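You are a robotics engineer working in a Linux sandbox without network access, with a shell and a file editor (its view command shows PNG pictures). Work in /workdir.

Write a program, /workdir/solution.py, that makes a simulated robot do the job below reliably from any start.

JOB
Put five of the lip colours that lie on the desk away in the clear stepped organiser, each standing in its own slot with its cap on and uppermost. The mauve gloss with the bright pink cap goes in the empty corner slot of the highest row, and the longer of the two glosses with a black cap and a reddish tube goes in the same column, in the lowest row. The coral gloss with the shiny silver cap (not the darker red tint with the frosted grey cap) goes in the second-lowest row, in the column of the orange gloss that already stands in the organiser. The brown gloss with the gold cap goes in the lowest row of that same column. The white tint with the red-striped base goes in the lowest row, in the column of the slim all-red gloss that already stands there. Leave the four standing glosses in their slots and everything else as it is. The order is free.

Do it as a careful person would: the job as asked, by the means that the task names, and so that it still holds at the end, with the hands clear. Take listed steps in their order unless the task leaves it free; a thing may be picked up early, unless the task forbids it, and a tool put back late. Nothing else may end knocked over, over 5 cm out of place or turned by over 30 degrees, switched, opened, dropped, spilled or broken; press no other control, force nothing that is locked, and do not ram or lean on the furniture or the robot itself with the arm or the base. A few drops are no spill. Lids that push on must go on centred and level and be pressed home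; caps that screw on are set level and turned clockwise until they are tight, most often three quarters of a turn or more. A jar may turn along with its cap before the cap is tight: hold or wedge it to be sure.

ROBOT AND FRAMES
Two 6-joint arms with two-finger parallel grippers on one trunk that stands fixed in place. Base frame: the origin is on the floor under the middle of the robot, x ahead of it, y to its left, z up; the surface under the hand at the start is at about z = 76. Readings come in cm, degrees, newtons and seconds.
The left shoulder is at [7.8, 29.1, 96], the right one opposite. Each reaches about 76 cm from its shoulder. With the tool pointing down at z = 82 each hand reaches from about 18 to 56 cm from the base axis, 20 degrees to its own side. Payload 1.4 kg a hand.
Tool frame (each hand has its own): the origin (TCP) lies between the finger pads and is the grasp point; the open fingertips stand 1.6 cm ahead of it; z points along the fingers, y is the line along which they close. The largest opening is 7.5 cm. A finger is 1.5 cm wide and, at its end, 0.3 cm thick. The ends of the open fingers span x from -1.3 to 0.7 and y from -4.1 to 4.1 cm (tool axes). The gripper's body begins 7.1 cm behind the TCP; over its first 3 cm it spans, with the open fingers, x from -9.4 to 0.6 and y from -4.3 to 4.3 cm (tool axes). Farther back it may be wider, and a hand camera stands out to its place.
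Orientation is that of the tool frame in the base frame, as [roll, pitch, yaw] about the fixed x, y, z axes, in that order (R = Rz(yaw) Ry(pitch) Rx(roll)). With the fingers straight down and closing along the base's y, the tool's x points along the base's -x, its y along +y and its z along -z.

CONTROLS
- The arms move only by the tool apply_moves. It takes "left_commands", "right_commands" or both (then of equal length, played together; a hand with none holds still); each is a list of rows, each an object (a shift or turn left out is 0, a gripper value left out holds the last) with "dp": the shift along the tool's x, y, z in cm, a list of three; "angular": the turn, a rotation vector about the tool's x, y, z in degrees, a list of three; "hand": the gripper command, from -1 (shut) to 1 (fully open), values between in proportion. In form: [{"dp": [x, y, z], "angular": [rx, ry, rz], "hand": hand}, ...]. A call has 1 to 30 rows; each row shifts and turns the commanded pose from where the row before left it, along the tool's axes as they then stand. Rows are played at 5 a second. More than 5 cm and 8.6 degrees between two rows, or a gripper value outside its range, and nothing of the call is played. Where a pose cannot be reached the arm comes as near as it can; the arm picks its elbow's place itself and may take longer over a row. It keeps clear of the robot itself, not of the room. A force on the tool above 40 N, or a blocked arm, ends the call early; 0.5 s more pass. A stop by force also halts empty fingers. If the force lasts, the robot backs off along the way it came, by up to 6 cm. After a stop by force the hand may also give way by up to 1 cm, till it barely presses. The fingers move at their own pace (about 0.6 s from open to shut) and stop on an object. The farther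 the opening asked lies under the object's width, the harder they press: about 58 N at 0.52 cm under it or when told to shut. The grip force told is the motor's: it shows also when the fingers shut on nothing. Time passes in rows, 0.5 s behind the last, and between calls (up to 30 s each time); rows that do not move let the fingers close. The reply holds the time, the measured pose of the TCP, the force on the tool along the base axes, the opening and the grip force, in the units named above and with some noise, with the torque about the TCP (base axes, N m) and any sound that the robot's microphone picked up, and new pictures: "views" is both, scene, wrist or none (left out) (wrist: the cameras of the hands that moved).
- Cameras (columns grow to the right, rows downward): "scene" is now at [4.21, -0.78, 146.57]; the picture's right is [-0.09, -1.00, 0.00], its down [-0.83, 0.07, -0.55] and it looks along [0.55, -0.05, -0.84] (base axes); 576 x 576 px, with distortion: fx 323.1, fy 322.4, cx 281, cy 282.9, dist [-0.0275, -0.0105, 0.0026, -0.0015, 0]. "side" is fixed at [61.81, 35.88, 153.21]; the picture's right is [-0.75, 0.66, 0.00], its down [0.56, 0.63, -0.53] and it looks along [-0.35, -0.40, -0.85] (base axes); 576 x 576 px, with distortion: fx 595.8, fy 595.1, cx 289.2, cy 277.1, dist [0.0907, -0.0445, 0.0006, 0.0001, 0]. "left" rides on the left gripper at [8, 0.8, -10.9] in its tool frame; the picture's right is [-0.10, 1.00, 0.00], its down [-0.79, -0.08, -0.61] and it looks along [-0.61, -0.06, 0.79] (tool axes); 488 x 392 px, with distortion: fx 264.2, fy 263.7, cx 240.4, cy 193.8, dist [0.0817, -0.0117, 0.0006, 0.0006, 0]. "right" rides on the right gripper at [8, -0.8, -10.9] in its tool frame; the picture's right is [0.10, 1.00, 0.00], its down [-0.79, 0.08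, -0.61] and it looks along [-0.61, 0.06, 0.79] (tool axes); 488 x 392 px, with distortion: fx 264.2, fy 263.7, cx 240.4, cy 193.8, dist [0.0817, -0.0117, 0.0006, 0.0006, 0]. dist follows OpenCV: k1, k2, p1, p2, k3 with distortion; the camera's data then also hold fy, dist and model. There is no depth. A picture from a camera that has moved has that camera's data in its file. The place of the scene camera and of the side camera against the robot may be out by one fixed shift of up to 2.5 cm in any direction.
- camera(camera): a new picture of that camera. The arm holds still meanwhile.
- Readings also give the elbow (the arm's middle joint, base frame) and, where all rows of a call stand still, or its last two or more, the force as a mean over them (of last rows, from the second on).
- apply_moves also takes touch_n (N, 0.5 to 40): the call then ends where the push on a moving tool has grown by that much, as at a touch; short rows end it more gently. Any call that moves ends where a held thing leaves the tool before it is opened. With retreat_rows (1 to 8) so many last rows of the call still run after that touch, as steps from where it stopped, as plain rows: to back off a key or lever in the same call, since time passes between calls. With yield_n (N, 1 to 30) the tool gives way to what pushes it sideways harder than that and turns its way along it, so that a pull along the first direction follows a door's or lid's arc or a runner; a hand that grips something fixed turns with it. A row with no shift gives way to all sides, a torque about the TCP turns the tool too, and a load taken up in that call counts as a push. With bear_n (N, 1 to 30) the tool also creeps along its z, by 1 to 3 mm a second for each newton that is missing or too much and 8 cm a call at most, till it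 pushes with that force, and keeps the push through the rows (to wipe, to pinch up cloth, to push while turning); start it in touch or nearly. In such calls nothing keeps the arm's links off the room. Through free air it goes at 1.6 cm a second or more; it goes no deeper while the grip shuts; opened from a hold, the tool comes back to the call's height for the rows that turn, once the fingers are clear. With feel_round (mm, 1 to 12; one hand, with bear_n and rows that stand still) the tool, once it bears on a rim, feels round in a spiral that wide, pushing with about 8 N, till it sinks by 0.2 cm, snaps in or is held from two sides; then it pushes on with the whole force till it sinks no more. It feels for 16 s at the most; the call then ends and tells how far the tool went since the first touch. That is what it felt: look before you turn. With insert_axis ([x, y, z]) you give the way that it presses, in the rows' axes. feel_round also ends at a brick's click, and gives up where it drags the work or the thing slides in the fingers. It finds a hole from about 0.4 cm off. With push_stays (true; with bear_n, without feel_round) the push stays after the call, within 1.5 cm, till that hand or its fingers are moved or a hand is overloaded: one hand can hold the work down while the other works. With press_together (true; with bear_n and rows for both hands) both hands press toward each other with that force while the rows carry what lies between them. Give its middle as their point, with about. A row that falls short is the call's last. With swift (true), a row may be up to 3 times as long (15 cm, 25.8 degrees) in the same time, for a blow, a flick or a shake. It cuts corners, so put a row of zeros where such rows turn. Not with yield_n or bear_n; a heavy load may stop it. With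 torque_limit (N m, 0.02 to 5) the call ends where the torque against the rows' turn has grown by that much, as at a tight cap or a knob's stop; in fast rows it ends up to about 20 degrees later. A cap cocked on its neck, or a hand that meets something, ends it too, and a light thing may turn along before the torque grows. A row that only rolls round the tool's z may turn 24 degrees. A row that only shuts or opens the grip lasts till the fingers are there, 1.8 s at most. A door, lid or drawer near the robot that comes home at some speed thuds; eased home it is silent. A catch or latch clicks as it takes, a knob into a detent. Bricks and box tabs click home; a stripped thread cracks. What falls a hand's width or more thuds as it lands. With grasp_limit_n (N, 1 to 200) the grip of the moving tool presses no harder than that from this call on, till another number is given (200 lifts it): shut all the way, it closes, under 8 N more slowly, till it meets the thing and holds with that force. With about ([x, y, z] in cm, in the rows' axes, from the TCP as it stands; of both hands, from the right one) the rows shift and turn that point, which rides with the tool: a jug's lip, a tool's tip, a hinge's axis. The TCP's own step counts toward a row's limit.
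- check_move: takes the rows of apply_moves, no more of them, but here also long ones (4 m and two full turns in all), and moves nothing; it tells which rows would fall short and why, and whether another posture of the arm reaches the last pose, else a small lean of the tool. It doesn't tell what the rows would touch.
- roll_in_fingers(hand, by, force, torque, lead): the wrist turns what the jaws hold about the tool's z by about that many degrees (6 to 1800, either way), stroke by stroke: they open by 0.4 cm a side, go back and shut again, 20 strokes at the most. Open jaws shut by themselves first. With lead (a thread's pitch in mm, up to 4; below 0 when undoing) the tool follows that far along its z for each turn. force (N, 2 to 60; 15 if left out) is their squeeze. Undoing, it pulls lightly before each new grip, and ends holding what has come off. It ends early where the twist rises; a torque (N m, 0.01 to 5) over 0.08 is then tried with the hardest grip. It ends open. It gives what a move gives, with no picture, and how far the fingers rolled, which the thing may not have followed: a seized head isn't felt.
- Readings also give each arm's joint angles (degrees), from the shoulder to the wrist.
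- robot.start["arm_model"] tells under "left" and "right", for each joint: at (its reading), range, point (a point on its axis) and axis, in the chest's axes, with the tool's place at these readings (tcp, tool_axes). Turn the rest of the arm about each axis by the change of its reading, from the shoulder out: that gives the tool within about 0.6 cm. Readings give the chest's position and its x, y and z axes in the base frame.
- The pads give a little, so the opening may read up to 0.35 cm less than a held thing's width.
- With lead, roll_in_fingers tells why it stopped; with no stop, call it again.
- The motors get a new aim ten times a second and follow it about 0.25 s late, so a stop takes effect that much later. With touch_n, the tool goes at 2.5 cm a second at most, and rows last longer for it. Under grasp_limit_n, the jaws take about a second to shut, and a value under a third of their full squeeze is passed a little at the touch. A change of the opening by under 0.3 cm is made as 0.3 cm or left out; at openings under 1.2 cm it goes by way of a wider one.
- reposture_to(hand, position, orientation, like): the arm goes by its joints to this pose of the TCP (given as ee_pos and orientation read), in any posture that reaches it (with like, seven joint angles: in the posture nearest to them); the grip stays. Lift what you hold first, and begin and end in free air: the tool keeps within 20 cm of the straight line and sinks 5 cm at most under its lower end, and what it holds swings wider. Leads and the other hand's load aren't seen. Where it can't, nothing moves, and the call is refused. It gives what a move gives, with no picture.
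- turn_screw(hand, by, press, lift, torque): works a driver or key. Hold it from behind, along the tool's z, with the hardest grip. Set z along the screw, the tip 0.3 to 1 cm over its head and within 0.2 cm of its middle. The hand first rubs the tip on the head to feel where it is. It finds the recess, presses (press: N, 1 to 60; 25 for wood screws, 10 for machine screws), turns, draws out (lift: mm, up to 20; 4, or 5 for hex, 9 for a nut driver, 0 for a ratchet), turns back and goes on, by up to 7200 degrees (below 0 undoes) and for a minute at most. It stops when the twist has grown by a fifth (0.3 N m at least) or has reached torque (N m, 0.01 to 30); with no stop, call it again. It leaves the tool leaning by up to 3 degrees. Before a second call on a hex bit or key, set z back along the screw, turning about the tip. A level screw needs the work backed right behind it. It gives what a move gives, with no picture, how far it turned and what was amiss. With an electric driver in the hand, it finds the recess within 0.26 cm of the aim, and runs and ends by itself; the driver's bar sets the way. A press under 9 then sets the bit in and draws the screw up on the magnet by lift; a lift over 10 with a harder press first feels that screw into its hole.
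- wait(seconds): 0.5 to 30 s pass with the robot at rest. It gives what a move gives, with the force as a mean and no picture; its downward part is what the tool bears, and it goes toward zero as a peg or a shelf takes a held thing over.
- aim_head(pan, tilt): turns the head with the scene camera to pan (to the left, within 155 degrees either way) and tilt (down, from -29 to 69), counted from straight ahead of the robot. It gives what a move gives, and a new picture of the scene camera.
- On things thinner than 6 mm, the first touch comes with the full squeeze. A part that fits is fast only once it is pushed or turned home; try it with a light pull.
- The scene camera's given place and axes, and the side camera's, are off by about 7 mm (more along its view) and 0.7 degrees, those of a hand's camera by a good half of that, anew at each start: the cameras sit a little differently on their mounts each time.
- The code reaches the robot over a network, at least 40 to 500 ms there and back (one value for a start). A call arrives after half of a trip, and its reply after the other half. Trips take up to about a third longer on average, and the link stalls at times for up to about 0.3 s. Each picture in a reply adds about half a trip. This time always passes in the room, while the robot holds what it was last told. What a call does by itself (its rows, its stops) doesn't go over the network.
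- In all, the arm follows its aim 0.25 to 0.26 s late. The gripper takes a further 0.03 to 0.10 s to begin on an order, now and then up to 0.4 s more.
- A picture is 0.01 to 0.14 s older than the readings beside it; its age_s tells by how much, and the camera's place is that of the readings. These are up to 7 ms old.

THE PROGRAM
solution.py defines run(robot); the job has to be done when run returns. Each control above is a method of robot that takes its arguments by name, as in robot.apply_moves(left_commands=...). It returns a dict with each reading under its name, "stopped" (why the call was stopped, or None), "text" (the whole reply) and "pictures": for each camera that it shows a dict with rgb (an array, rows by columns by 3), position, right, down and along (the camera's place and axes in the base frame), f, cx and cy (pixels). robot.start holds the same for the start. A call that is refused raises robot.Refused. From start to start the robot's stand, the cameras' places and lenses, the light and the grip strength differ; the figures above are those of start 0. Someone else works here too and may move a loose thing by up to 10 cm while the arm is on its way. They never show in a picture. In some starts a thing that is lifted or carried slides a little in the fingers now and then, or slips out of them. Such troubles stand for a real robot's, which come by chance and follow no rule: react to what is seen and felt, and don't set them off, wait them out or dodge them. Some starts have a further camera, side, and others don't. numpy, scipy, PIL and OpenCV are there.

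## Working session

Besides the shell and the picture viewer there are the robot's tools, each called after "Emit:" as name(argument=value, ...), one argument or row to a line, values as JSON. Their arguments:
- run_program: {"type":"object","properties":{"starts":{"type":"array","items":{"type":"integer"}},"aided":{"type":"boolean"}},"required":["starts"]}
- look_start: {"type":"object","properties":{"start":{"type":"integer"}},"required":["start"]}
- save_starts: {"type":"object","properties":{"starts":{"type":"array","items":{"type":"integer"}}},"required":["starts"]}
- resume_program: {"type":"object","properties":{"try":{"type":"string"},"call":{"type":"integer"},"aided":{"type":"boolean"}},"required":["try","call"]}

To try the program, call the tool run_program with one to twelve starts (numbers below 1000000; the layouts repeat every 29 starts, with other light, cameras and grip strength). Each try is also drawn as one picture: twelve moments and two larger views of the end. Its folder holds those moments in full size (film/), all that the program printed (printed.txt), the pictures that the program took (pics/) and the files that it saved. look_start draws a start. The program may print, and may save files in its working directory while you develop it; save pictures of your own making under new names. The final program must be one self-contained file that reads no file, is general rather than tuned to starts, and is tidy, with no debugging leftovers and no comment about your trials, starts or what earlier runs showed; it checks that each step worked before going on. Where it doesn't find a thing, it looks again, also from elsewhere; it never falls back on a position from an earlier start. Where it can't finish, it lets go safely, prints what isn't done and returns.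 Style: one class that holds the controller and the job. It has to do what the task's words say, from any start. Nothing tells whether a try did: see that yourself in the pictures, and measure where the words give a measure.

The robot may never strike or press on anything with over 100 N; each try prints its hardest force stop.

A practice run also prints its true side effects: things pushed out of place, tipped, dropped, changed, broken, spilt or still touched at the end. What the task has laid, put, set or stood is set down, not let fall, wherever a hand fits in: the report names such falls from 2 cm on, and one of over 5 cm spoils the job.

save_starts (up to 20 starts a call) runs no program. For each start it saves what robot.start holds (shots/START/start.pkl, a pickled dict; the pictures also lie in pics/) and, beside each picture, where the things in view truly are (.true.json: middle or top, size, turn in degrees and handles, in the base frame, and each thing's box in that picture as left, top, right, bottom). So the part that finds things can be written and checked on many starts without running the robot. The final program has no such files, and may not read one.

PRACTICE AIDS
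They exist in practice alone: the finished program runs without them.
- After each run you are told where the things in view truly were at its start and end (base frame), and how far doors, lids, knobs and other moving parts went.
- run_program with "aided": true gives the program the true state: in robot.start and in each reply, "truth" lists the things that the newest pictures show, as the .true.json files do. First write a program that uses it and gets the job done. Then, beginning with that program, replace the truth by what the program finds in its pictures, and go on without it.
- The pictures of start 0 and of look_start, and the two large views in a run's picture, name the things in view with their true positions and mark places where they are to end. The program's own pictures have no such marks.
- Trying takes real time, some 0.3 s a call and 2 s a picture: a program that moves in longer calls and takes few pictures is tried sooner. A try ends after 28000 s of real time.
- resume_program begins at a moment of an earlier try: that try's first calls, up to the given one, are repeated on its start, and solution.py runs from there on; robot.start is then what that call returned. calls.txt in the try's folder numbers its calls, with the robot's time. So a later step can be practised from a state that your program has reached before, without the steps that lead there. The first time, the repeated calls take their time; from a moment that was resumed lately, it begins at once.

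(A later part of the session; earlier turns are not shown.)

```bash
cd /workdir && cat dev/p1_geom.py dev/p2*.py
```

```text
"""Put five lip colours away, cap uppermost, in their slots of the clear stepped organiser.

Lengths are in cm and angles in radians unless a name or call says degrees.
A pose is a 4x4 matrix; a tube is the 2x3 array of its bottom and top points.
"""
import itertools
from collections import namedtuple

import cv2
import numpy as np
from numpy.lib.stride_tricks import sliding_window_view
from scipy.optimize import least_squares
from scipy.spatial.transform import Rotation

UP = np.array([0.0, 0.0, 1.0])
HANDS = ("left", "right")
SIDE = {"left": 1, "right": -1}
OTHER = {"left": "right", "right": "left"}

# A band is a stretch of a tube, counted from its bottom, with its tone against the desk (brightness,
# red over green, blue over green) and how much that varies. A gloss is gripped so far from its bottom.
Band = namedtuple("Band", "start end radius tone spread")
Gloss = namedtuple("Gloss", "name length radius grip body cap")
PINK = Gloss("mauve gloss with the pink cap", 12.4, 0.70, 6.6,
             Band(0.1, 8.4, 0.64, (0.52, 0.18, 0.02), (0.14, 0.055, 0.04)),
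             Band(8.5, 12.3, 0.67, (0.96, 0.27, 0.09), (0.18, 0.07, 0.05)))
LONG_RED = Gloss("long gloss with the black cap", 10.0, 0.80, 7.1,
                 Band(0.5, 5.75, 0.67, (0.61, 0.35, -0.02), (0.15, 0.09, 0.04)),
                 Band(5.8, 9.9, 0.78, (0.26, 0.04, -0.06), (0.16, 0.07, 0.10)))
CORAL = Gloss("coral gloss with the silver cap", 10.0, 0.75, 6.9,
              Band(0.6, 5.3, 0.61, (0.69, 0.43, -0.06), (0.17, 0.10, 0.04)),
              Band(5.35, 9.95, 0.73, (0.93, 0.04, -0.03), (0.25, 0.05, 0.04)))
BROWN = Gloss("brown gloss with the gold cap", 7.8, 0.82, 6.1,
              Band(0.0, 4.2, 0.78, (0.45, 0.10, -0.09), (0.16, 0.04, 0.045)),
              Band(4.2, 7.75, 0.80, (0.60, 0.16, -0.44), (0.22, 0.06, 0.12)))
WHITE = Gloss("white tint with the striped base", 7.6, 0.90, 5.9,
              Band(0.25, 2.55, 0.88, (0.85, 0.48, -0.06), (0.22, 0.24, 0.04)),
              Band(2.6, 7.55, 0.88, (1.04, 0.00, -0.02), (0.18, 0.04, 0.04)))
GLOSSES = (PINK, LONG_RED, CORAL, BROWN, WHITE)
ORANGE = Gloss("orange gloss", 11.9, 0.75, None,
               Band(0.3, 7.8, 0.70, (0.68, 0.25, -0.15), (0.14, 0.05, 0.04)),
               Band(7.9, 11.9, 0.72, (0.80, 0.18, -0.20), (0.22, 0.05, 0.05)))
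ALL_RED = Gloss("slim all-red gloss", 11.8, 0.60, None,
                Band(0.2, 7.7, 0.56, (0.42, 0.48, -0.01), (0.10, 0.10, 0.04)),
                Band(7.8, 11.8, 0.58, (0.48, 1.00, -0.11), (0.12, 0.18, 0.06)))
ANY_TUBE = Gloss("tube of any colour", 8.0, 0.70, None,
                 Band(0.5, 4.0, 0.70, (0, 0, 0), (9, 9, 9)),
                 Band(4.0, 8.0, 0.70, (0, 0, 0), (9, 9, 9)))

# The organiser in its own frame: x from the lowest row to the highest, z up from the desk.
PITCH = 2.5
WALL_X = np.array([-5.04, -2.5, 0.0, 2.5, 5.05])
WALL_Y = PITCH * np.arange(3, -4, -1)
RIM_Z = np.array([2.5, 3.49, 4.51, 5.53, 6.26])
FLOOR_Z = np.array([0.3, 1.1, 1.9, 2.7])
ROWS, COLUMNS = len(WALL_X) - 1, len(WALL_Y) - 1
SLOTS = list(np.ndindex(ROWS, COLUMNS))

# What the running estimate holds: each arm's joint offsets and the sway (turn, shift) of its tool
# that they leave unexplained, the head camera's error (turn, shift), the organiser's x, y and yaw,
# and the desk's height.
OFFSETS = {"left": slice(0, 6), "right": slice(6, 12)}
SWAY = {"left": slice(12, 18), "right": slice(18, 24)}
HEAD, RACK, DESK = slice(24, 30), slice(30, 33), 33
OFFSET_SPREAD = np.radians([0.6, 3.0, 5.0, 4.0, 1.5, 3.5])
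SWAY_SPREAD = np.repeat([0.008, 0.15], 3)
HEAD_SPREAD = np.repeat([0.013, 1.6], 3)
RACK_SPREAD, RACK_NUDGE = np.array([2.0, 1.6, 0.03]), np.array([0.3, 0.3, 0.015])
DESK_HEIGHT, DESK_SPREAD = 76.0, 0.3

# The gripper: where in its tool frame it holds a tube, its opening and its force in N.
PAD = np.array([0.0, 0.0, 1.0])
FULL_OPENING, GRIP_FORCE = 7.5, 45
UNDERSIDE = np.array([[x, y, z] for y in (-4, 0, 4)
                      for x, z in ((0, 1), (-3, -2), (-6, -5), (-9.4, -7.1), (-9.4, -10))])
# How far a held tube may be from where it is expected: its tilts, and its shifts across, between
# and along the fingers' pads.
SLIP_SPREAD = np.array([0.02, 0.15, 0.25, 0.25, 0.8])
STILL = {"dp": [0, 0, 0]}
LOOK_HEIGHTS, CARRY_HEIGHT, HOVER = (7.5, 3.0), 6.0, 2.2
VIEW_CHANGES = np.array([[0, 0], [4, 6], [-4, 4]])

Arm = namedtuple("Arm", "at limits points axes tool wrist links sign zero")
Grip = namedtuple("Grip", "along dip turn lean")
View = namedtuple("View", "rgb pose focal centre dist")


# ---------------------------------------------------------------- geometry

def unit(v):
    return v / np.maximum(np.linalg.norm(v, axis=-1, keepdims=True), 1e-12)


def rot(vector):
    return cv2.Rodrigues(np.asarray(vector, float))[0]


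def rotvec(matrix):
    return Rotation.from_matrix(matrix[:3, :3]).as_rotvec()


def heading(yaw):
    return np.array([np.cos(yaw), np.sin(yaw), 0.0])


def make_pose(axes, position):
    pose = np.eye(4)
    pose[:3, :3], pose[:3, 3] = axes, position
    return pose


def shift(vector):
    return make_pose(np.eye(3), vector)


def nudge(turn_and_shift):
    return make_pose(rot(turn_and_shift[:3]), turn_and_shift[3:])


def turn_about(vector, point):
    axes = rot(vector)
    return make_pose(axes, point - axes @ point)


def carry(pose, points):
    return np.asarray(points, float) @ pose[:3, :3].T + pose[:3, 3]


def tool_axes(yaw, dip):
    """Fingers pointing along yaw and dip below level, closing level, camera underneath."""
    z = np.cos(dip) * heading(yaw) - np.sin(dip) * UP
    x = -np.sin(dip) * heading(yaw) - np.cos(dip) * UP
    return np.c_[x, np.cross(z, x), z]


def between(start, goal, share):
    turn = rotvec(start[:3, :3].T @ goal[:3, :3])
    return make_pose(start[:3, :3] @ rot(share * turn), start[:3, 3] + share * (goal[:3, 3] - start[:3, 3]))


def yaw_of(vector):
    return np.arctan2(vector[1], vector[0])


def axis_of(tube):
    return unit(tube[1] - tube[0])


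def lying_tube(gloss, middle, yaw):
    return middle + np.outer([-0.5, 0.5], gloss.length * heading(yaw))


def fingertips(opening):
    """The corners of the two fingers' ends, those on the camera's side first."""
    return np.array([[x, side * (opening / 2 + 0.2), 1.55] for x in (0.62, -0.5) for side in (-1, 1)])


# ---------------------------------------------------------------- arm kinematics

def build_arm(model, chest):
    used = [i for i, (low, high) in enumerate(model["range"]) if high > low]
    points = carry(chest, np.array(model["point"])[used])
    axes = unit(np.array(model["axis"])[used]) @ chest[:3, :3].T
    tool = chest @ make_pose(rot(rotvec(np.array(model["tool_axes"]).T)), model["tcp"])
    wrist = points[5] + axes[5] * ((points[4] - points[5]) @ axes[5])
    links = np.linalg.norm(np.diff([*points[1:4], wrist], axis=0), axis=1)
    sign = np.sign([axes[0, 2], 1, 1, 1, axes[4] @ np.cross(tool[:3, 2], axes[1]), axes[5] @ tool[:3, 2]])
    arm = Arm(np.radians(model["at"])[used], np.radians(model["range"])[used], points, axes, tool,
              carry(np.linalg.inv(tool), wrist), links, sign, np.zeros(6))
    return arm._replace(zero=arm.at - inverse(arm, tool))


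def forward(arm, joints):
    pose = np.eye(4)
    for point, axis, angle in zip(arm.points, arm.axes, joints - arm.at):
        pose = pose @ turn_about(axis * angle, point)
    return pose @ arm.tool


def inverse(arm, pose):
    """Elbow-up joint angles for a tool pose; the elbow comes out straight if it is too far."""
    wrist = carry(pose, arm.wrist) - arm.points[0]
    yaw = yaw_of(wrist)
    out, across = heading(yaw), heading(yaw + np.pi / 2)
    x, z = pose[:3, 0], pose[:3, 2]
    dip = np.arctan2(-z[2], z @ out)
    upper, fore, last = arm.links
    shoulder = arm.points[1] - arm.points[0]
    far = wrist @ out - np.hypot(*shoulder[:2]) - last * np.cos(dip)
    high = wrist[2] - shoulder[2] + last * np.sin(dip)
    bend = np.arccos(np.clip((far ** 2 + high ** 2 - upper ** 2 - fore ** 2) / (2 * upper * fore), -1, 1))
    lift = -np.arctan2(high, far) - np.arctan2(fore * np.sin(bend), upper + fore * np.cos(bend))
    level = -np.sin(dip) * out - np.cos(dip) * UP
    roll = np.arctan2(x @ np.cross(z, level), x @ level)
    side = np.arcsin(np.clip(z @ across, -1, 1))
    return arm.zero + arm.sign * np.array([yaw, lift, bend, dip - lift - bend, side, roll])


def room_left(arm, joints):
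    """Degrees to the nearest joint limit or to an almost straight elbow."""
    stretch = joints[2] - arm.zero[2] - np.radians(14)
    return np.degrees(min(stretch, *(joints - arm.limits[:, 0]), *(arm.limits[:, 1] - joints)))


def rows_between(start, goal):
    """Rows that take the command from one pose to another, within the limits of a row."""
    whole = np.linalg.inv(start) @ goal
    count = int(max(np.linalg.norm(whole[:3, 3]) / 4.8, np.linalg.norm(rotvec(whole)) / 0.145)) + 1
    poses = [between(start, goal, share) for share in np.linspace(0, 1, count + 1)]
    steps = [np.linalg.inv(before) @ after for before, after in zip(poses, poses[1:])]
    return [{"dp": step[:3, 3].tolist(), "angular": np.degrees(rotvec(step)).tolist()} for step in steps]


# ---------------------------------------------------------------- cameras

def view_of(picture):
    axes = rot(rotvec(np.c_[picture["right"], picture["down"], picture["along"]]))
    return View(np.asarray(picture["rgb"], np.float32), make_pose(axes, picture["position"]),
                np.array([picture["f"], picture.get("fy", picture["f"])]),
                np.array([picture["cx"], picture["cy"]]), np.array(picture.get("dist", np.zeros(5))))


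def distort(view, flat):
    x, y = flat[..., 0], flat[..., 1]
    k1, k2, p1, p2, k3 = view.dist
    r2 = np.minimum(x * x + y * y, 2.5)
    gain = 1 + r2 * (k1 + r2 * (k2 + r2 * k3))
    return np.stack([x * gain + 2 * p1 * x * y + p2 * (r2 + 2 * x * x),
                     y * gain + 2 * p2 * x * y + p1 * (r2 + 2 * y * y)], -1)


def project(view, points):
    local = (points - view.pose[:3, 3]) @ view.pose[:3, :3]
    return distort(view, local[..., :2] / np.maximum(local[..., 2:], 0.1)) * view.focal + view.centre


def rays(view, pixels):
    seen = (np.asarray(pixels, float) - view.centre) / view.focal
    flat = seen.copy()
    for _ in range(8):
        flat += seen - distort(view, flat)
    return unit(np.concatenate([flat, np.ones_like(flat[..., :1])], -1)) @ view.pose[:3, :3].T


def in_picture(view, pixels, margin=3):
    return ((pixels > margin) & (pixels < np.array(view.rgb.shape[1::-1]) - 1 - margin)).all(-1)


def sample(image, pixels, outside=(0, 0, 0)):
    """The image between its pixels."""
    flat = np.asarray(pixels, np.float32).reshape(-1, 2)
    width = min(len(flat), 4096)
    rows = np.pad(flat, ((0, -len(flat) % width), (0, 0))).reshape(-1, width, 2)
    values = cv2.remap(image, rows, None, cv2.INTER_LINEAR, borderValue=outside).reshape(-1, *image.shape[2:])
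    return values[:len(flat)].reshape(pixels.shape[:-1] + image.shape[2:])


def blur(image, sigma):
    return cv2.GaussianBlur(image, (0, 0), sigma)


def jacobian(function, x, step=1e-4):
    value = function(x)
    return value, np.stack([(function(x + step * e) - value) / step for e in np.eye(len(x))], -1)


def find_fingertip(view, expected, half=45, zoom=4):
    """Pixel of the point of the dark blade that reaches up into the picture near the expected pixel."""
    left, top = np.round(expected).astype(int) - half
    window = blur(view.rgb.mean(2), 0.7)[top:top + 3 * half, left:left + 2 * half]
    window = cv2.resize(window, None, fx=zoom, fy=zoom, interpolation=cv2.INTER_CUBIC)
    level = (np.percentile(window[-30 * zoom:], 15) + np.percentile(window[:50 * zoom], 60)) / 2
    _, labels, stats, _ = cv2.connectedComponentsWithStats((window < level).astype(np.uint8))
    blade = labels == 1 + stats[1:, cv2.CC_STAT_AREA].argmax()
    row = blade.any(1).argmax()
    column = np.nonzero(blade[row:row + 10])[1].mean()
    return np.array([left, top]) + (np.array([column, row]) + 0.5) / zoom - 0.5


# ---------------------------------------------------------------- seeing the organiser

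def rim_model():
    """Points along the organiser's bright edges, their directions, and which of them are real.

    The others continue the grid by one slot all round, where nothing should be seen.
    """
    xs = np.r_[WALL_X[0] - PITCH, WALL_X, WALL_X[-1] + PITCH]
    ys = np.r_[WALL_Y[0] + PITCH, WALL_Y, WALL_Y[-1] - PITCH]
    zs = np.r_[2 * RIM_Z[0] - RIM_Z[1], RIM_Z, RIM_Z[-1] + 1]
    edges = []
    for i, j in itertools.product(range(len(xs)), range(len(ys))):
        corner = np.array([xs[i], ys[j], zs[i]])
        on_row, on_column = 0 < i <= len(WALL_X), 0 < j <= len(WALL_Y)
        if on_column and i <= len(WALL_X):
            edges.append((corner, [xs[i + 1], ys[j], zs[i + 1]], 0 < i <= ROWS))
        if 0 < i <= ROWS and j <= len(WALL_Y):
            edges.append((corner, [xs[i], ys[j + 1], zs[i]], 0 < j <= COLUMNS))
        if on_row and j in (1, len(WALL_Y)):
            edges.append((corner, corner - 2.5 * UP, True))
    starts, ends, real = (np.array(part) for part in zip(*edges))
    points = starts[:, None] + np.array([0.25, 0.5, 0.75])[:, None] * (ends - starts)[:, None]
    return points.reshape(-1, 3), unit(ends - starts).repeat(3, 0), real.repeat(3)


RIM_POINTS, RIM_DIRECTIONS, RIM_REAL = rim_model()
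RIM_MIDDLE = RIM_POINTS[RIM_REAL].mean(0)
LOOSE_FIT, CLOSE_FIT = (0.1, 2.0), (0.02, 0.4)


def slot_floor(row, column):
    return np.array([WALL_X[row:row + 2].mean(), WALL_Y[column:column + 2].mean(), FLOOR_Z[row]])


def curvature(view):
    """Second derivatives of the picture's brightness, in which thin bright lines stand out."""
    grey = blur(np.log(view.rgb.mean(2) + 20), 1.1)
    return -np.dstack([cv2.Sobel(grey, -1, 2, 0, ksize=1), cv2.Sobel(grey, -1, 1, 1, ksize=1) / 4,
                       cv2.Sobel(grey, -1, 0, 2, ksize=1)]) / 0.016


def rim_pixels(view, which=RIM_REAL):
    """Pixels and line normals of the rim points, for a view placed in the organiser's frame."""
    pixels = project(view, RIM_POINTS[which])
    along = unit(project(view, RIM_POINTS[which] + 0.1 * RIM_DIRECTIONS[which]) - pixels)
    return pixels, along[:, ::-1] * [-1, 1]


def line_strength(curves, pixels, normals):
    along = normals[..., ::-1] * [-1, 1]
    mean = sum(sample(curves, pixels + step * along) for step in (-2, 0, 2)) / 3
    nx, ny = normals[..., 0], normals[..., 1]
    return mean[..., 0] * nx * nx + 2 * mean[..., 1] * nx * ny + mean[..., 2] * ny * ny


def nearest_rims(view, curves, reach):
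    """For each rim point the pixel of the bright line nearby, the line's normal and a weight."""
    pixels, normals = rim_pixels(view)
    steps = np.arange(-reach, reach + 0.1, 0.5)
    strength = line_strength(curves, pixels[:, None] + steps[:, None] * normals[:, None], normals[:, None])
    strength = np.minimum(strength, 3 + 0.1 * strength) * np.exp(-0.25 * (steps / reach) ** 2)
    best = np.clip(strength.argmax(1), 1, len(steps) - 2)
    before, peak, after = (strength[np.arange(len(best)), best + k] for k in (-1, 0, 1))
    offset = steps[best] + np.clip(0.25 * (before - after) / np.minimum(before - 2 * peak + after, -1e-6), -0.5, 0.5)
    return pixels + offset[:, None] * normals, normals, np.clip(peak, 0, 1) * in_picture(view, pixels)


def rim_misses(view, found):
    pixels, normals, _ = found
    return ((project(view, RIM_POINTS[RIM_REAL]) - pixels) * normals).sum(1)


def fit_rims(view, curves, reaches, spread):
    """Move the view, by about spread (turn, shift), until the rims lie on the picture's lines."""
    def moved(x):
        return view._replace(pose=view.pose @ nudge(x))

    x, stiffness = np.zeros(6), np.repeat(spread, 3) ** -2.0
    for reach in reaches:
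        found = nearest_rims(moved(x), curves, reach)
        for _ in range(3):
            miss, slope = jacobian(lambda x: rim_misses(moved(x), found), x)
            weight = found[2] / (1 + (4 * miss / reach) ** 2)
            x = x - np.linalg.solve(slope.T @ (slope * weight[:, None]) + np.diag(stiffness),
                                    slope.T @ (weight * miss) + stiffness * x)
    return moved(x)


def rim_evidence(view, curves):
    """Evidence that the organiser is where this view puts it, and the share of its visible rims that show."""
    pixels, normals = rim_pixels(view, slice(None))
    shown = np.clip(line_strength(curves, pixels, normals), -1, 1).reshape(-1, 3).mean(1)
    grey = view.rgb.mean(2)
    visible = in_picture(view, pixels) & (sample(grey, pixels) > 0.45 * np.percentile(grey, 75))
    visible, real = visible.reshape(-1, 3).all(1), RIM_REAL[::3]
    inside, outside = shown[visible & real], shown[visible & ~real]
    evidence = (inside - 0.3).sum() - np.maximum(outside - 0.3, 0).sum()
    return evidence / real.sum(), inside.sum() / max(len(inside), 4)


def search_rims(views, curves, window, spread, merit):
    """The fit of the rims with the most merit that starts from any of these guesses at one picture's view."""
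    across, skew = (curves[..., 0] - curves[..., 2]) / 2, curves[..., 1]
    size = np.hypot(across, skew) + 1e-6
    strength = np.clip((curves[..., 0] + curves[..., 2]) / 2 + size, 0, 1) * np.minimum(size, 0.5)
    lines = blur(np.dstack([across, skew]) * (strength / size)[..., None], 1.2)
    lines = np.pad(lines, ((window,) * 2, (window,) * 2, (0, 0)))
    windows = sliding_window_view(lines, (2 * window + 1,) * 2, (0, 1))[..., ::2, ::2]
    guesses = []
    for view in views:
        pixels, normals = rim_pixels(view)
        seen = in_picture(view, pixels)
        (u, v), (nx, ny) = np.round(pixels[seen]).astype(int).T, normals[seen].T
        weights = np.c_[nx * nx - ny * ny, 2 * nx * ny].astype(np.float32)
        match = np.tensordot(weights, windows[v, u], 2)
        offset = 2 * np.array(np.unravel_index(match.argmax(), match.shape))[::-1] - window
        guesses.append((match.max(), project(view, RIM_MIDDLE), offset, view))
    guesses.sort(key=lambda guess: -guess[0])
    fits, tried = [fit_rims(views[0], curves, (7, 5, 4, 3, 2), spread)], []
    for _, middle, offset, view in guesses:
        if len(tried) < 8 and all(np.linalg.norm(middle + offset - other) > 4 for other in tried):
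            tried.append(middle + offset)
            turn = np.cross(rays(view, view.centre + offset), rays(view, view.centre))
            aimed = view._replace(pose=turn_about(turn, view.pose[:3, 3]) @ view.pose)
            fits.append(fit_rims(aimed, curves, (5, 4, 3, 2, 2), spread))
    best = max(fits, key=merit)
    for _ in range(4):
        steps = [(PITCH * i, PITCH * j, i) for i in (-1, 0, 1) for j in (-1, 0, 1) if i or j]
        fits = [fit_rims(best._replace(pose=shift(step) @ best.pose), curves, (3, 2, 2), spread) for step in steps]
        rival = max(fits, key=merit)
        if merit(rival) <= merit(best):
            break
        best = rival
    return best
```

```bash
cd /workdir && cat dev/p3_tubes.py
```

```text
# ---------------------------------------------------------------- seeing the desk and the tubes

MAP_CORNER, MAP_STEP, MAP_SHAPE = np.array([10.0, -56.0]), 0.25, (290, 448)
# Where a tube is sampled from side to side, in radii, and how far its surface comes forward there.
ACROSS = np.float32([-1.55, -1.2, -0.8, -0.45, 0, 0.45, 0.8, 1.2, 1.55])
BULGE = np.sqrt(np.maximum(1 - ACROSS ** 2, 0))
EDGE_WEIGHTS = np.float32([1, 2, 2])
BARE, UPRIGHT_SLACK = (1, 0, 0), 1.5


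def level_grid(corner, step, shape, height):
    """Points at one height, with x growing down the rows and y along the columns."""
    return np.dstack([*(corner[:, None, None] + step * np.indices(shape)), np.full(shape, height)])


def desk_colour(image, step):
    """The bare desk's colour, as it changes smoothly under a picture taken from above."""
    small = cv2.resize(image, None, fx=2 * step, fy=2 * step, interpolation=cv2.INTER_AREA)
    grey = small.mean(2)
    colour = np.ones_like(small) * np.median(small[grey >= np.median(grey[grey > 0])], axis=0)
    for tolerance, width in ((0.4, 12), (0.15, 6), (0.08, 4)):
        ratio = small / colour
        bare = ((abs(ratio.mean(2) - 1) < tolerance) & (np.ptp(ratio, axis=2) < 0.12 * ratio.mean(2)))
        bare = np.dstack([bare] * 3).astype(np.float32)
        colour = (blur(small * bare, width) + 0.01 * colour) / (blur(bare, width) + 0.01)
    return cv2.resize(colour, image.shape[1::-1])


def tones(ratio):
    """Brightness, red over green and blue over green of colours given as a share of the desk's."""
    grey = ratio.mean(-1)
    red, green, blue = np.moveaxis(ratio, -1, 0) / (grey + 0.3)
    return np.stack([grey, red - green, blue - green], -1)


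def bare_desk(view, height):
    image = sample(view.rgb, project(view, level_grid(MAP_CORNER, MAP_STEP, MAP_SHAPE, height)))
    tone = tones(blur(image, 1.2) / desk_colour(image, MAP_STEP))
    return (np.abs(tone - BARE) < [0.16, 0.07, 0.07]).all(2).astype(np.uint8)


def clearance(bare, points, tube, margin):
    """Distance on the desk's map from these points to anything but this tube."""
    ends = np.round((tube[:, :2] - MAP_CORNER) / MAP_STEP).astype(int)[:, ::-1].tolist()
    bare = cv2.line(bare.copy(), *ends, 1, int(2 * margin / MAP_STEP))
    distance = cv2.distanceTransform(bare, cv2.DIST_L2, 5) * MAP_STEP
    return sample(distance, (points[..., 1::-1] - MAP_CORNER[::-1]) / MAP_STEP)


def toned(view):
    """The view with each pixel's tone against the desk or wall round it, in place of its colour."""
    return view._replace(rgb=tones(blur(view.rgb, 0.8) / desk_colour(view.rgb, 0.1)).astype(np.float32))


def wiped(view, mask):
    """The toned view with bare desk in place of what the mask covers."""
    return view._replace(rgb=np.float32(view.rgb + mask[..., None] * (BARE - view.rgb)))


def own_gripper(views):
    """Mask of what is dark in all these toned views of one hand's camera."""
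    dark = np.median([view.rgb[..., 0] for view in views], 0) < 0.6
    _, labels = cv2.connectedComponents(dark.astype(np.uint8))
    return blur(cv2.dilate(np.float32(dark & np.isin(labels, labels[-1])), None, iterations=4), 1.5)


def novelty(view, backdrop, point):
    """How surely each pixel shows something that is not in an earlier view of the things round this point."""
    eye, pixels = view.pose[:3, 3], np.dstack(np.indices(view.rgb.shape[:2])[::-1])
    before = sample(backdrop.rgb, project(backdrop, eye + np.linalg.norm(point - eye) * rays(view, pixels)))
    now, before = blur(view.rgb, 1.2) + 8, blur(before, 1.2) + 8
    before *= np.median(now / before, axis=(0, 1))
    ratio = np.log(now / np.clip(now, cv2.erode(before, None), cv2.dilate(before, None)))
    return np.clip(blur(np.ptp(ratio, axis=2) / 0.1 + np.abs(ratio.mean(2)) / 0.3, 1.5) - 0.3, 0, 1)


def likeness(tone, band, slack=1.0):
    return np.exp(-0.5 * (((tone - np.float32(band.tone)) / np.float32(band.spread) / slack) ** 2).sum(-1))


def tube_evidence(view, gloss, tubes, slack=1.0):
    """For each guess, the share of the gloss's length that shows its colour between two edges."""
    tubes = np.float32(tubes)
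    axis = unit(tubes[:, 1] - tubes[:, 0])
    across = unit(np.cross(axis, np.float32(view.pose[:3, 3]) - tubes[:, 0]))
    outline = ACROSS[:, None] * across[:, None] + BULGE[:, None] * np.cross(across, axis)[:, None]
    evidence = 0.0
    for band in (gloss.body, gloss.cap):
        count = int((band.end - band.start) / 0.4)
        step = (band.end - band.start) / count
        stations = band.start + step * (np.arange(-2, count + 2, dtype=np.float32) + 0.5)
        middles = tubes[:, :1] + stations[:, None] * axis[:, None]
        tone = sample(view.rgb, project(view, middles[:, :, None] + band.radius * outline[:, None]), BARE)
        contrast = sum(np.abs(tone[:, :, inner] - tone[:, :, outer]) @ EDGE_WEIGHTS
                       for inner, outer in (([2, 6], [1, 7]), ([3, 5], [0, 8])))
        edges = np.sqrt((contrast / (contrast + 0.35)).prod(-1))
        shown = likeness(tone[:, :, 3:6].mean(2), band, slack) * edges
        evidence = evidence + step * shown @ np.r_[-0.7, -1, 2, 1.7, np.ones(count - 4), 1.7, 2, -1, -0.7]
    return evidence / (gloss.length + 2.7)


def climb(score, guesses, step, random):
    """The best of these guesses after rounds of ever smaller random changes, and its score."""
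    for shrink in 0.7 ** np.arange(9):
        best = guesses[np.argsort(-score(guesses))[:20]]
        guesses = np.r_[best, best.repeat(15, 0) + shrink * step * random.normal(size=(300, len(step)))]
    scores = score(guesses)
    return guesses[scores.argmax()], scores.max()


def find_lying(view, gloss, height, allowed, random):
    """Where a toned view shows the gloss lying, among the points that allowed(points) admits, and the evidence."""
    def tubes(guesses):
        axis = np.c_[np.cos(guesses[:, 2]), np.sin(guesses[:, 2]), np.zeros(len(guesses))]
        ends = np.array([0, gloss.length]) - (gloss.body.start + gloss.body.end) / 2
        return np.c_[guesses[:, :2], np.full(len(guesses), height)][:, None] + ends[:, None] * axis[:, None]

    grid = level_grid(MAP_CORNER, MAP_STEP, MAP_SHAPE, height)
    alike = blur(likeness(sample(view.rgb, project(view, grid)), gloss.body), 1.5)
    ridge = (alike - blur(alike, 5)) * (alike >= cv2.dilate(alike, None) - 0.02) * allowed(grid)
    places = grid.reshape(-1, 3)[np.argsort(-ridge.ravel())[:300:2], :2]
    guesses = np.array([[x, y, yaw] for x, y in places for yaw in np.radians(range(0, 360, 12))])
    best, evidence = climb(lambda guesses: tube_evidence(view, gloss, tubes(guesses)), guesses,
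                           np.array([0.5, 0.5, 0.08]), random)
    return tubes(best[None])[0], evidence


def axis_rays(view, band, tube):
    """Rays midway between the two edges of a roughly known tube, all along this band, and their weights."""
    axis, eye = axis_of(tube), view.pose[:3, 3]
    across, steps = band.radius * unit(np.cross(axis, eye - tube[0])), np.linspace(-2, 2, 41)
    middles = tube[0] + np.linspace(band.start + 0.3, min(band.end - 0.3, 5.4), 16)[:, None] * axis
    tone = cv2.blur(sample(view.rgb, project(view, middles[:, None] + steps[:, None] * across)), (1, 3))
    slope = np.sqrt(np.abs(np.gradient(tone, axis=1)) @ EDGE_WEIGHTS)
    paired = sum(slope[:, 14 - half:27 - half] * slope[:, 14 + half:27 + half] for half in (9, 10, 11))
    peak = np.maximum(paired - 0.7 * paired.max(1, keepdims=True), 1e-9)
    middles += (peak @ steps[14:27] / peak.sum(1))[:, None] * across
    return unit(middles - eye), likeness(tone[:, 15:26].mean(1), band, 2.5) * np.minimum(paired.max(1) / 0.2, 1)


def isolated(view, backdrop, point):
    """The toned view with all that an earlier one shows too wiped away."""
    return wiped(toned(view), 1 - novelty(view, backdrop, point))


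def find_upright(views, gloss, frame, pivot, spread, random):
    """Where these toned views show a tube that is expected along the frame's z, and each one's evidence.

    The frame's origin is pivot above the tube's bottom; it may turn (x, y) and shift by about spread.
    """
    def tubes(changes):
        axes = Rotation.from_rotvec(changes[:, :2] @ np.eye(2, 3)).apply(UP)
        return carry(frame, changes[:, None, 2:] + np.array([[-pivot], [gloss.length - pivot]]) * axes[:, None])

    def evidence(changes):
        return np.array([tube_evidence(view, gloss, tubes(changes), UPRIGHT_SLACK) for view in views])

    def score(changes):
        return np.sqrt(np.maximum(evidence(changes), 0)).sum(0) - 0.004 * ((changes / spread) ** 2).sum(1)

    def misses(change):
        tube, sideways = tubes(change[None])[0], []
        for view, (lines, weights) in zip(views, seen):
            ends = tube - view.pose[:3, 3]
            sideways.append(weights * (lines @ unit(np.cross(*ends))) * np.linalg.norm(ends[0]) / 0.08)
        return np.hstack([*sideways, change / usual, (change[4] - rough[4]) / 0.05])

    guesses = spread * random.uniform(-2.5, 2.5, (5000, 5)) * (random.random((5000, 5)) < 0.65)
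    usual = np.minimum(spread, [0.035, 0.035, 0.25, 0.25, 0.4])
    change = rough = climb(score, guesses, usual, random)[0]
    for _ in range(3):
        seen = [axis_rays(view, gloss.body, tubes(change[None])[0]) for view in views]
        change = least_squares(misses, change, loss="soft_l1", x_scale=spread).x
    return tubes(change[None])[0], evidence(change[None])[:, 0]


def standing_evidence(views, gloss, slots):
    """For each slot, the evidence in these toned views of the organiser that the gloss stands in it."""
    ring = [np.zeros(3), *map(heading, np.radians(range(0, 360, 60)))]
    stances = np.array([[0.25 * foot, 0.25 * foot + gloss.length * unit(UP + 0.06 * lean)]
                        for foot, lean in itertools.product(ring, ring)])
    return np.array([sum(tube_evidence(view, gloss, slot_floor(*slot) + stances, UPRIGHT_SLACK) for view in views).max()
                     for slot in slots]) / len(views)
```

```bash
cd /workdir && sed -n 1,330p dev/p4_job.py
```

```text
# ---------------------------------------------------------------- the job

class Setback(Exception):
    """A step did not work; the job looks again and tries anew."""


class LipColourJob:
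    """Controller of both arms, running estimate of where things are, and the job itself."""

    def __init__(self, robot):
        self.robot, self.readings = robot, robot.start
        chest = make_pose(np.array(robot.start["chest axes"]).T, robot.start["chest position"])
        self.arms = {hand: build_arm(robot.start["arm_model"][hand], chest) for hand in HANDS}
        self.mounts = {hand: np.linalg.inv(self.read_pose(hand)) @ view_of(robot.start["pictures"][hand]).pose
                       for hand in HANDS}
        self.random = np.random.default_rng(0)
        self.state = self.covariance = None
        self.reset_estimate()
        self.located, self.searches = False, 0
        self.slots, self.landmarks = {}, {}
        self.bare = self.surveyed = self.backdrop = None
        self.held = self.taken_from = None

    # ------------------------------------------------------------ where things are

    def reset_estimate(self):
        """Know only that the joints' offsets largely cancel at the fingertips, midway in each arm's range."""
        spread = np.r_[OFFSET_SPREAD, OFFSET_SPREAD, SWAY_SPREAD, SWAY_SPREAD, HEAD_SPREAD, RACK_SPREAD, DESK_SPREAD]
        self.state, self.covariance = np.zeros(len(spread)), np.diag(spread ** 2)
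        self.state[DESK] = DESK_HEIGHT
        for hand, arm in self.arms.items():
            pose = make_pose(tool_axes(0, np.pi / 2), [35, SIDE[hand] * 15, DESK_HEIGHT + 5])
            joints = inverse(arm, pose)
            self.learn(lambda state: (forward(arm, joints + state[OFFSETS[hand]]) - pose)[:3, 3], 0.6)

    def read_pose(self, hand):
        roll, pitch, yaw = np.radians(self.readings[hand + "_orientation"])
        return make_pose(rot([0, 0, yaw]) @ rot([0, pitch, 0]) @ rot([roll, 0, 0]), self.readings[hand + "_ee_pos"])

    def joints(self, hand):
        return inverse(self.arms[hand], self.read_pose(hand))

    def opening(self, hand):
        return self.readings[hand + "_opening"]

    def tool_pose(self, hand, state=None):
        """Where the tool truly is, as far as the estimate knows."""
        state = self.state if state is None else state
        return forward(self.arms[hand], self.joints(hand) + state[OFFSETS[hand]]) @ nudge(state[SWAY[hand]])

    def joints_for(self, hand, pose):
        """The joint readings at which the tool truly has this pose."""
        swayless = pose @ np.linalg.inv(nudge(self.state[SWAY[hand]]))
        return inverse(self.arms[hand], swayless) - self.state[OFFSETS[hand]]

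    def room(self, hand, *poses):
        """Degrees that the arm has to spare at the hardest of these poses."""
        arm, offsets = self.arms[hand], self.state[OFFSETS[hand]]
        return min(room_left(arm, joints + part) for joints in (self.joints_for(hand, pose) for pose in poses)
                   for part in (0, offsets))

    def rack_pose(self, state=None):
        state = self.state if state is None else state
        x, y, yaw = state[RACK]
        return make_pose(rot(yaw * UP), [x, y, state[DESK]])

    def placed(self, camera, view, state=None):
        """The view with its camera where the estimate puts it."""
        state = self.state if state is None else state
        if camera in HANDS:
            return view._replace(pose=self.tool_pose(camera, state) @ self.mounts[camera])
        return view._replace(pose=shift(state[HEAD][3:]) @ view.pose @ make_pose(rot(state[HEAD][:3]), 0))

    def from_rack(self, camera, view, state=None):
        """The view with its camera placed in the organiser's frame."""
        return view._replace(pose=np.linalg.inv(self.rack_pose(state)) @ self.placed(camera, view, state).pose)

    def learn(self, misses, spread):
        """Kalman update with misses(state), which should be zero to within spread."""
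        state, before = self.state, np.linalg.inv(self.covariance)
        for count in range(4):
            miss, slope = jacobian(lambda x: misses(x) / spread, state, 1e-5)
            weight = 1 / (1 + miss ** 2) if count and len(miss) > 6 else np.ones(len(miss))
            after = np.linalg.inv(before + slope.T @ (slope * weight[:, None]))
            state = state - after @ (slope.T @ (weight * miss) + before @ (state - self.state))
        self.state, self.covariance = state, (after + after.T) / 2

    def loosen(self, hand, keep):
        """Let what is known of the tool's sway fade."""
        part = SWAY[hand]
        self.state[part] *= keep
        self.covariance[part] *= keep
        self.covariance[:, part] *= keep
        self.covariance[part, part] += np.diag((1 - keep ** 2) * SWAY_SPREAD ** 2)

    def expect_nudge(self):
        self.covariance[RACK, RACK] += np.diag(RACK_NUDGE ** 2)

    def picture(self, camera):
        """A new picture; a hand's is taken once its arm has come to rest."""
        for _ in range(5 if camera in HANDS else 0):
            before = self.joints(camera)
            self.readings = self.robot.wait(seconds=0.5)
            if np.abs(self.joints(camera) - before).max() < 0.003:
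                break
        return view_of(self.robot.camera(camera=camera)["pictures"][camera])

    def register(self, camera, view, first=False):
        """Correct the estimate by the organiser's rims in this picture; False if they aren't where expected.

        In a camera's first picture they may be anywhere.
        """
        curves, tone, guess = curvature(view), toned(view), self.from_rack(camera, view)

        def strays(fit):
            middle = carry(guess.pose @ np.linalg.inv(fit.pose), RIM_MIDDLE)
            return not first and np.linalg.norm(middle - RIM_MIDDLE) > 1.4

        def merit(fit):
            standing = sum(standing_evidence([tone._replace(pose=fit.pose)], gloss, [slot])[0]
                           for gloss, slot in self.landmarks.items())
            return rim_evidence(fit, curves)[0] + 0.4 * standing - 0.05 * strays(fit)

        states = self.random.multivariate_normal(self.state, 1.5 * self.covariance, 600 if first else 150,
                                                 check_valid="ignore")
        best = search_rims([guess] + [self.from_rack(camera, view, state) for state in states], curves, 20,
                           LOOSE_FIT if first else CLOSE_FIT, merit)
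        evidence, share = rim_evidence(best, curves)
        if share < 0.45 or evidence < (0.2 if first else 0.1) or strays(best):
            return False
        found = nearest_rims(best, curves, 2)
        if camera in HANDS:
            self.loosen(camera, 0.96)
        self.learn(lambda state: rim_misses(self.from_rack(camera, view, state), found) * np.sqrt(found[2]), 1.5)
        return True

    def see_organiser(self, hand):
        """A picture of this hand's in which the organiser shows where it is expected."""
        for _ in range(2):
            view = self.picture(hand)
            if self.register(hand, view):
                return view
        self.located = False
        raise Setback("the organiser is no longer where it was")

    # ------------------------------------------------------------ moving

    def play(self, hand, rows, **options):
        before = self.joints(hand)
        for first in range(0, len(rows), 30):
            self.readings = self.robot.apply_moves(**{hand + "_commands": rows[first:first + 30]}, **options)
            if self.readings["stopped"]:
                break
        self.loosen(hand, np.exp(-np.linalg.norm(self.joints(hand) - before) / 1.5))
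        if self.readings["stopped"]:
            raise Setback(f"the {hand} arm {self.readings['stopped']}")

    def move(self, hand, *goals, pace=3.0, opening=None):
        """Take the tool along straight lines through these poses, by up to pace per row."""
        arm, pose, aims = self.arms[hand], self.tool_pose(hand), [self.read_pose(hand)]
        for goal in goals:
            step = np.linalg.inv(pose) @ goal
            count = int(max(np.linalg.norm(step[:3, 3]), np.degrees(np.linalg.norm(rotvec(step))) / 2) / pace) + 1
            for share in np.arange(1, count + 1) / count:
                joints = self.joints_for(hand, between(pose, goal, share))
                aims.append(forward(arm, np.clip(joints, *(arm.limits + [0.03, -0.03]).T)))
            pose = goal
        rows = [row for start, end in zip(aims, aims[1:]) for row in rows_between(start, end)]
        if opening is not None:
            rows[0]["hand"] = 2 * opening / FULL_OPENING - 1
        self.play(hand, rows + [STILL])

    def lift(self, hand, height, pace=1.0):
        self.move(hand, shift(height * UP) @ self.tool_pose(hand), pace=pace)

    def settle(self, hand, goal, point=PAD):
        """Go to a pose and take up what friction leaves short, till this point of the tool is there."""
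        for _ in range(4):
            self.move(hand, goal, pace=1.5)
            if np.linalg.norm(carry(goal, point) - carry(self.tool_pose(hand), point)) < 0.25:
                break

    def steer(self, hand, point, way):
        """Move a point of the tool a short way down; the level part goes by the two joints that stick least."""
        arm, used, pose = self.arms[hand], np.eye(6)[[0, 3]], self.read_pose(hand)
        _, slope = jacobian(lambda turn: carry(forward(arm, self.joints(hand) + turn @ used), point), np.zeros(2))
        turn = np.linalg.solve(slope[:2], way[:2])
        joints = inverse(arm, shift(min(0.0, way[2] - slope[2] @ turn) * UP) @ pose)
        self.play(hand, rows_between(pose, forward(arm, joints + turn @ used)) + [STILL])

    def touch_down(self, hand):
        """Let the tool sink until it bears lightly on something."""
        for count in (14, 6, 6, 6, 6, 6):
            pose = self.tool_pose(hand)
            self.play(hand, [STILL] * count, bear_n=2, insert_axis=(-UP @ pose[:3, :3]).tolist())
            if pose[2, 3] - self.tool_pose(hand)[2, 3] < 0.08:
                return
        raise Setback(f"the {hand} hand felt nothing below it")

    def set_fingers(self, hand, opening, **options):
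        self.play(hand, [{"hand": 2 * opening / FULL_OPENING - 1}, STILL], **options)

    def overhead(self, x, y, yaw=0.0):
        """Tool pose that points down from well above this place on the desk."""
        return make_pose(tool_axes(yaw, np.pi / 2), [x, y, self.state[DESK] + 22])

    def park_pose(self, hand):
        return self.overhead(22, SIDE[hand] * 40, SIDE[hand] * 0.35)

    def travel(self, hand, goal):
        """Open an empty hand and take it to a pose, well above the things on the desk while it goes far."""
        pose, height = self.tool_pose(hand), self.state[DESK] + 10
        far = np.linalg.norm((goal - pose)[:2, 3]) > 6
        over = [shift((height - end[2, 3]) * UP) @ end for end in (pose, goal) if far and end[2, 3] < height]
        self.move(hand, *over, goal, opening=FULL_OPENING)

    def park(self, *hands):
        for hand in hands:
            if np.linalg.norm((self.park_pose(hand) - self.tool_pose(hand))[:3, 3]) > 3:
                self.travel(hand, self.park_pose(hand))

    # ------------------------------------------------------------ getting to know the place

    def calibrate_mount(self, hand):
        """Shift the hand's camera on its mount so that it sees the fingertips where they are."""
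        for inward in (0, 4, -4):
            self.travel(hand, shift([0, -SIDE[hand] * inward, 0]) @ self.park_pose(hand))
            view, tips = self.picture(hand)._replace(pose=self.mounts[hand]), fingertips(self.opening(hand))[:2]
            seen = np.array([find_fingertip(view, pixel) for pixel in project(view, tips)])
            fit = least_squares(lambda x: (project(view, tips - x) - seen).ravel(), np.zeros(3))
            if np.abs(fit.fun).max() < 1.5 and np.linalg.norm(fit.x) < 2.5:
                self.mounts[hand] = shift(fit.x) @ self.mounts[hand]
                return

    def spot_organiser(self):
        """Find the organiser roughly, turning the head if need be; gives the head's picture."""
        for pan, tilt in ((0, 55), (12, 50), (-12, 50)):
            view = view_of(self.robot.aim_head(pan=pan, tilt=tilt)["pictures"]["scene"])
            curves = curvature(view)
            poses = [make_pose(rot(yaw * UP), [x, y, self.state[DESK]]) for x, y, yaw in
                     itertools.product(range(38, 85, 7), range(-35, 36, 7), np.radians(range(-30, 31, 3)))]
            best = search_rims([view._replace(pose=np.linalg.inv(pose) @ view.pose) for pose in poses], curves, 14,
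                               LOOSE_FIT, lambda fit: rim_evidence(fit, curves))
            if rim_evidence(best, curves)[0] > 0.2:
                found = nearest_rims(best, curves, 2)
                pose = view.pose @ np.linalg.inv(best.pose)
                self.state[RACK] = least_squares(
                    lambda x: found[2] * rim_misses(view._replace(pose=np.linalg.inv(
                        make_pose(rot(x[2] * UP), [x[0], x[1], self.state[DESK]])) @ view.pose), found),
                    [*pose[:2, 3], yaw_of(pose[:, 0])]).x
                return view
        raise Setback("the organiser is not in sight")

    def viewpoint(self, hand, target, yaw, dip, distance):
        """Tool pose from which the camera looks at the target, so many degrees inward and down.

        With each new search for the organiser it looks from a somewhat different place.
        """
        yaw, dip = np.radians(VIEW_CHANGES[(self.searches - 1) % len(VIEW_CHANGES)] + [yaw, dip]) * [-SIDE[hand], 1]
        for farther in range(0, 24, 2):
            eye = target - (distance + farther) * tool_axes(yaw, dip)[:, 2]
            axes = tool_axes(yaw, dip + np.radians(20))
            pose = make_pose(axes, eye - axes @ self.mounts[hand][:3, 3])
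            if self.room(hand, pose) > 8:
                return pose
        raise Setback(f"the {hand} hand can't look at the organiser")

    def calibrate_arm(self, hand):
        """Learn the arm's joint offsets from several views of the organiser, which it gives."""
        views = []
        for way in ((25, 40, 32), (50, 30, 28), (10, 28, 24)):
            self.travel(hand, self.viewpoint(hand, carry(self.rack_pose(), RIM_MIDDLE), *way))
            view = self.picture(hand)
            if self.register(hand, view, first=not views):
                views.append(toned(self.from_rack(hand, view)))
        self.park(hand)
        if len(views) < 2:
            raise Setback(f"the {hand} hand can't make out the organiser")
        return views

    def choose_slots(self, left_views, right_views):
        """Work out each gloss's slot from the glosses that both hands see standing in the organiser."""
        landmarks = {}
        for gloss in (ORANGE, ALL_RED):
            evidence = np.minimum(*(standing_evidence(views, gloss, SLOTS) for views in (left_views, right_views)))
            if evidence.max() < 0.24:
                raise Setback(f"the {gloss.name} is not to be seen in the organiser")
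            landmarks[gloss] = SLOTS[evidence.argmax()]
        corners = [(ROWS - 1, 0), (ROWS - 1, COLUMNS - 1)]
        corner = corners[standing_evidence(left_views + right_views, ANY_TUBE, corners).argmin()]
        orange, red = landmarks[ORANGE][1], landmarks[ALL_RED][1]
        if len({corner[1], orange, red}) < 3:
            raise Setback("the organiser's columns are not clear")
        self.landmarks = landmarks
        self.slots = {PINK: corner, LONG_RED: (0, corner[1]), CORAL: (1, orange), BROWN: (0, orange), WHITE: (0, red)}

    def locate_organiser(self):
        """Find the organiser and tie both arms and the head to it."""
        self.park(*HANDS)
        self.reset_estimate()
        self.searches += 1
        head_view = self.spot_organiser()
        views = [self.calibrate_arm(hand) for hand in HANDS]
        if not self.slots:
            self.choose_slots(*views)
        self.register("scene", head_view, first=True)
        self.located = True

    # ------------------------------------------------------------ finding a lying tube

    def off_organiser(self, points):
        """Whether these points of the desk are clear of the organiser and of what it hides."""
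        x, y, _ = np.moveaxis(carry(np.linalg.inv(self.rack_pose()), points), -1, 0)
        return (x < WALL_X[0]) | (np.abs(y) > WALL_Y[0] + 0.2 * (x - WALL_X[0]))

    def spot(self, view, gloss, allowed):
        return find_lying(view, gloss, self.state[DESK] + gloss.radius, allowed, self.random)

    def find(self, gloss):
        """Map the bare desk and find the gloss on it: from the head or, if in doubt, from the hands."""
        self.park(*HANDS)
        view = self.placed("scene", self.picture("scene"))
        self.bare = bare_desk(view, self.state[DESK])
        tube, evidence = self.spot(view, gloss, self.off_organiser)
        if evidence > 0.38:
            return tube
        finds = []
        for hand in HANDS:
```

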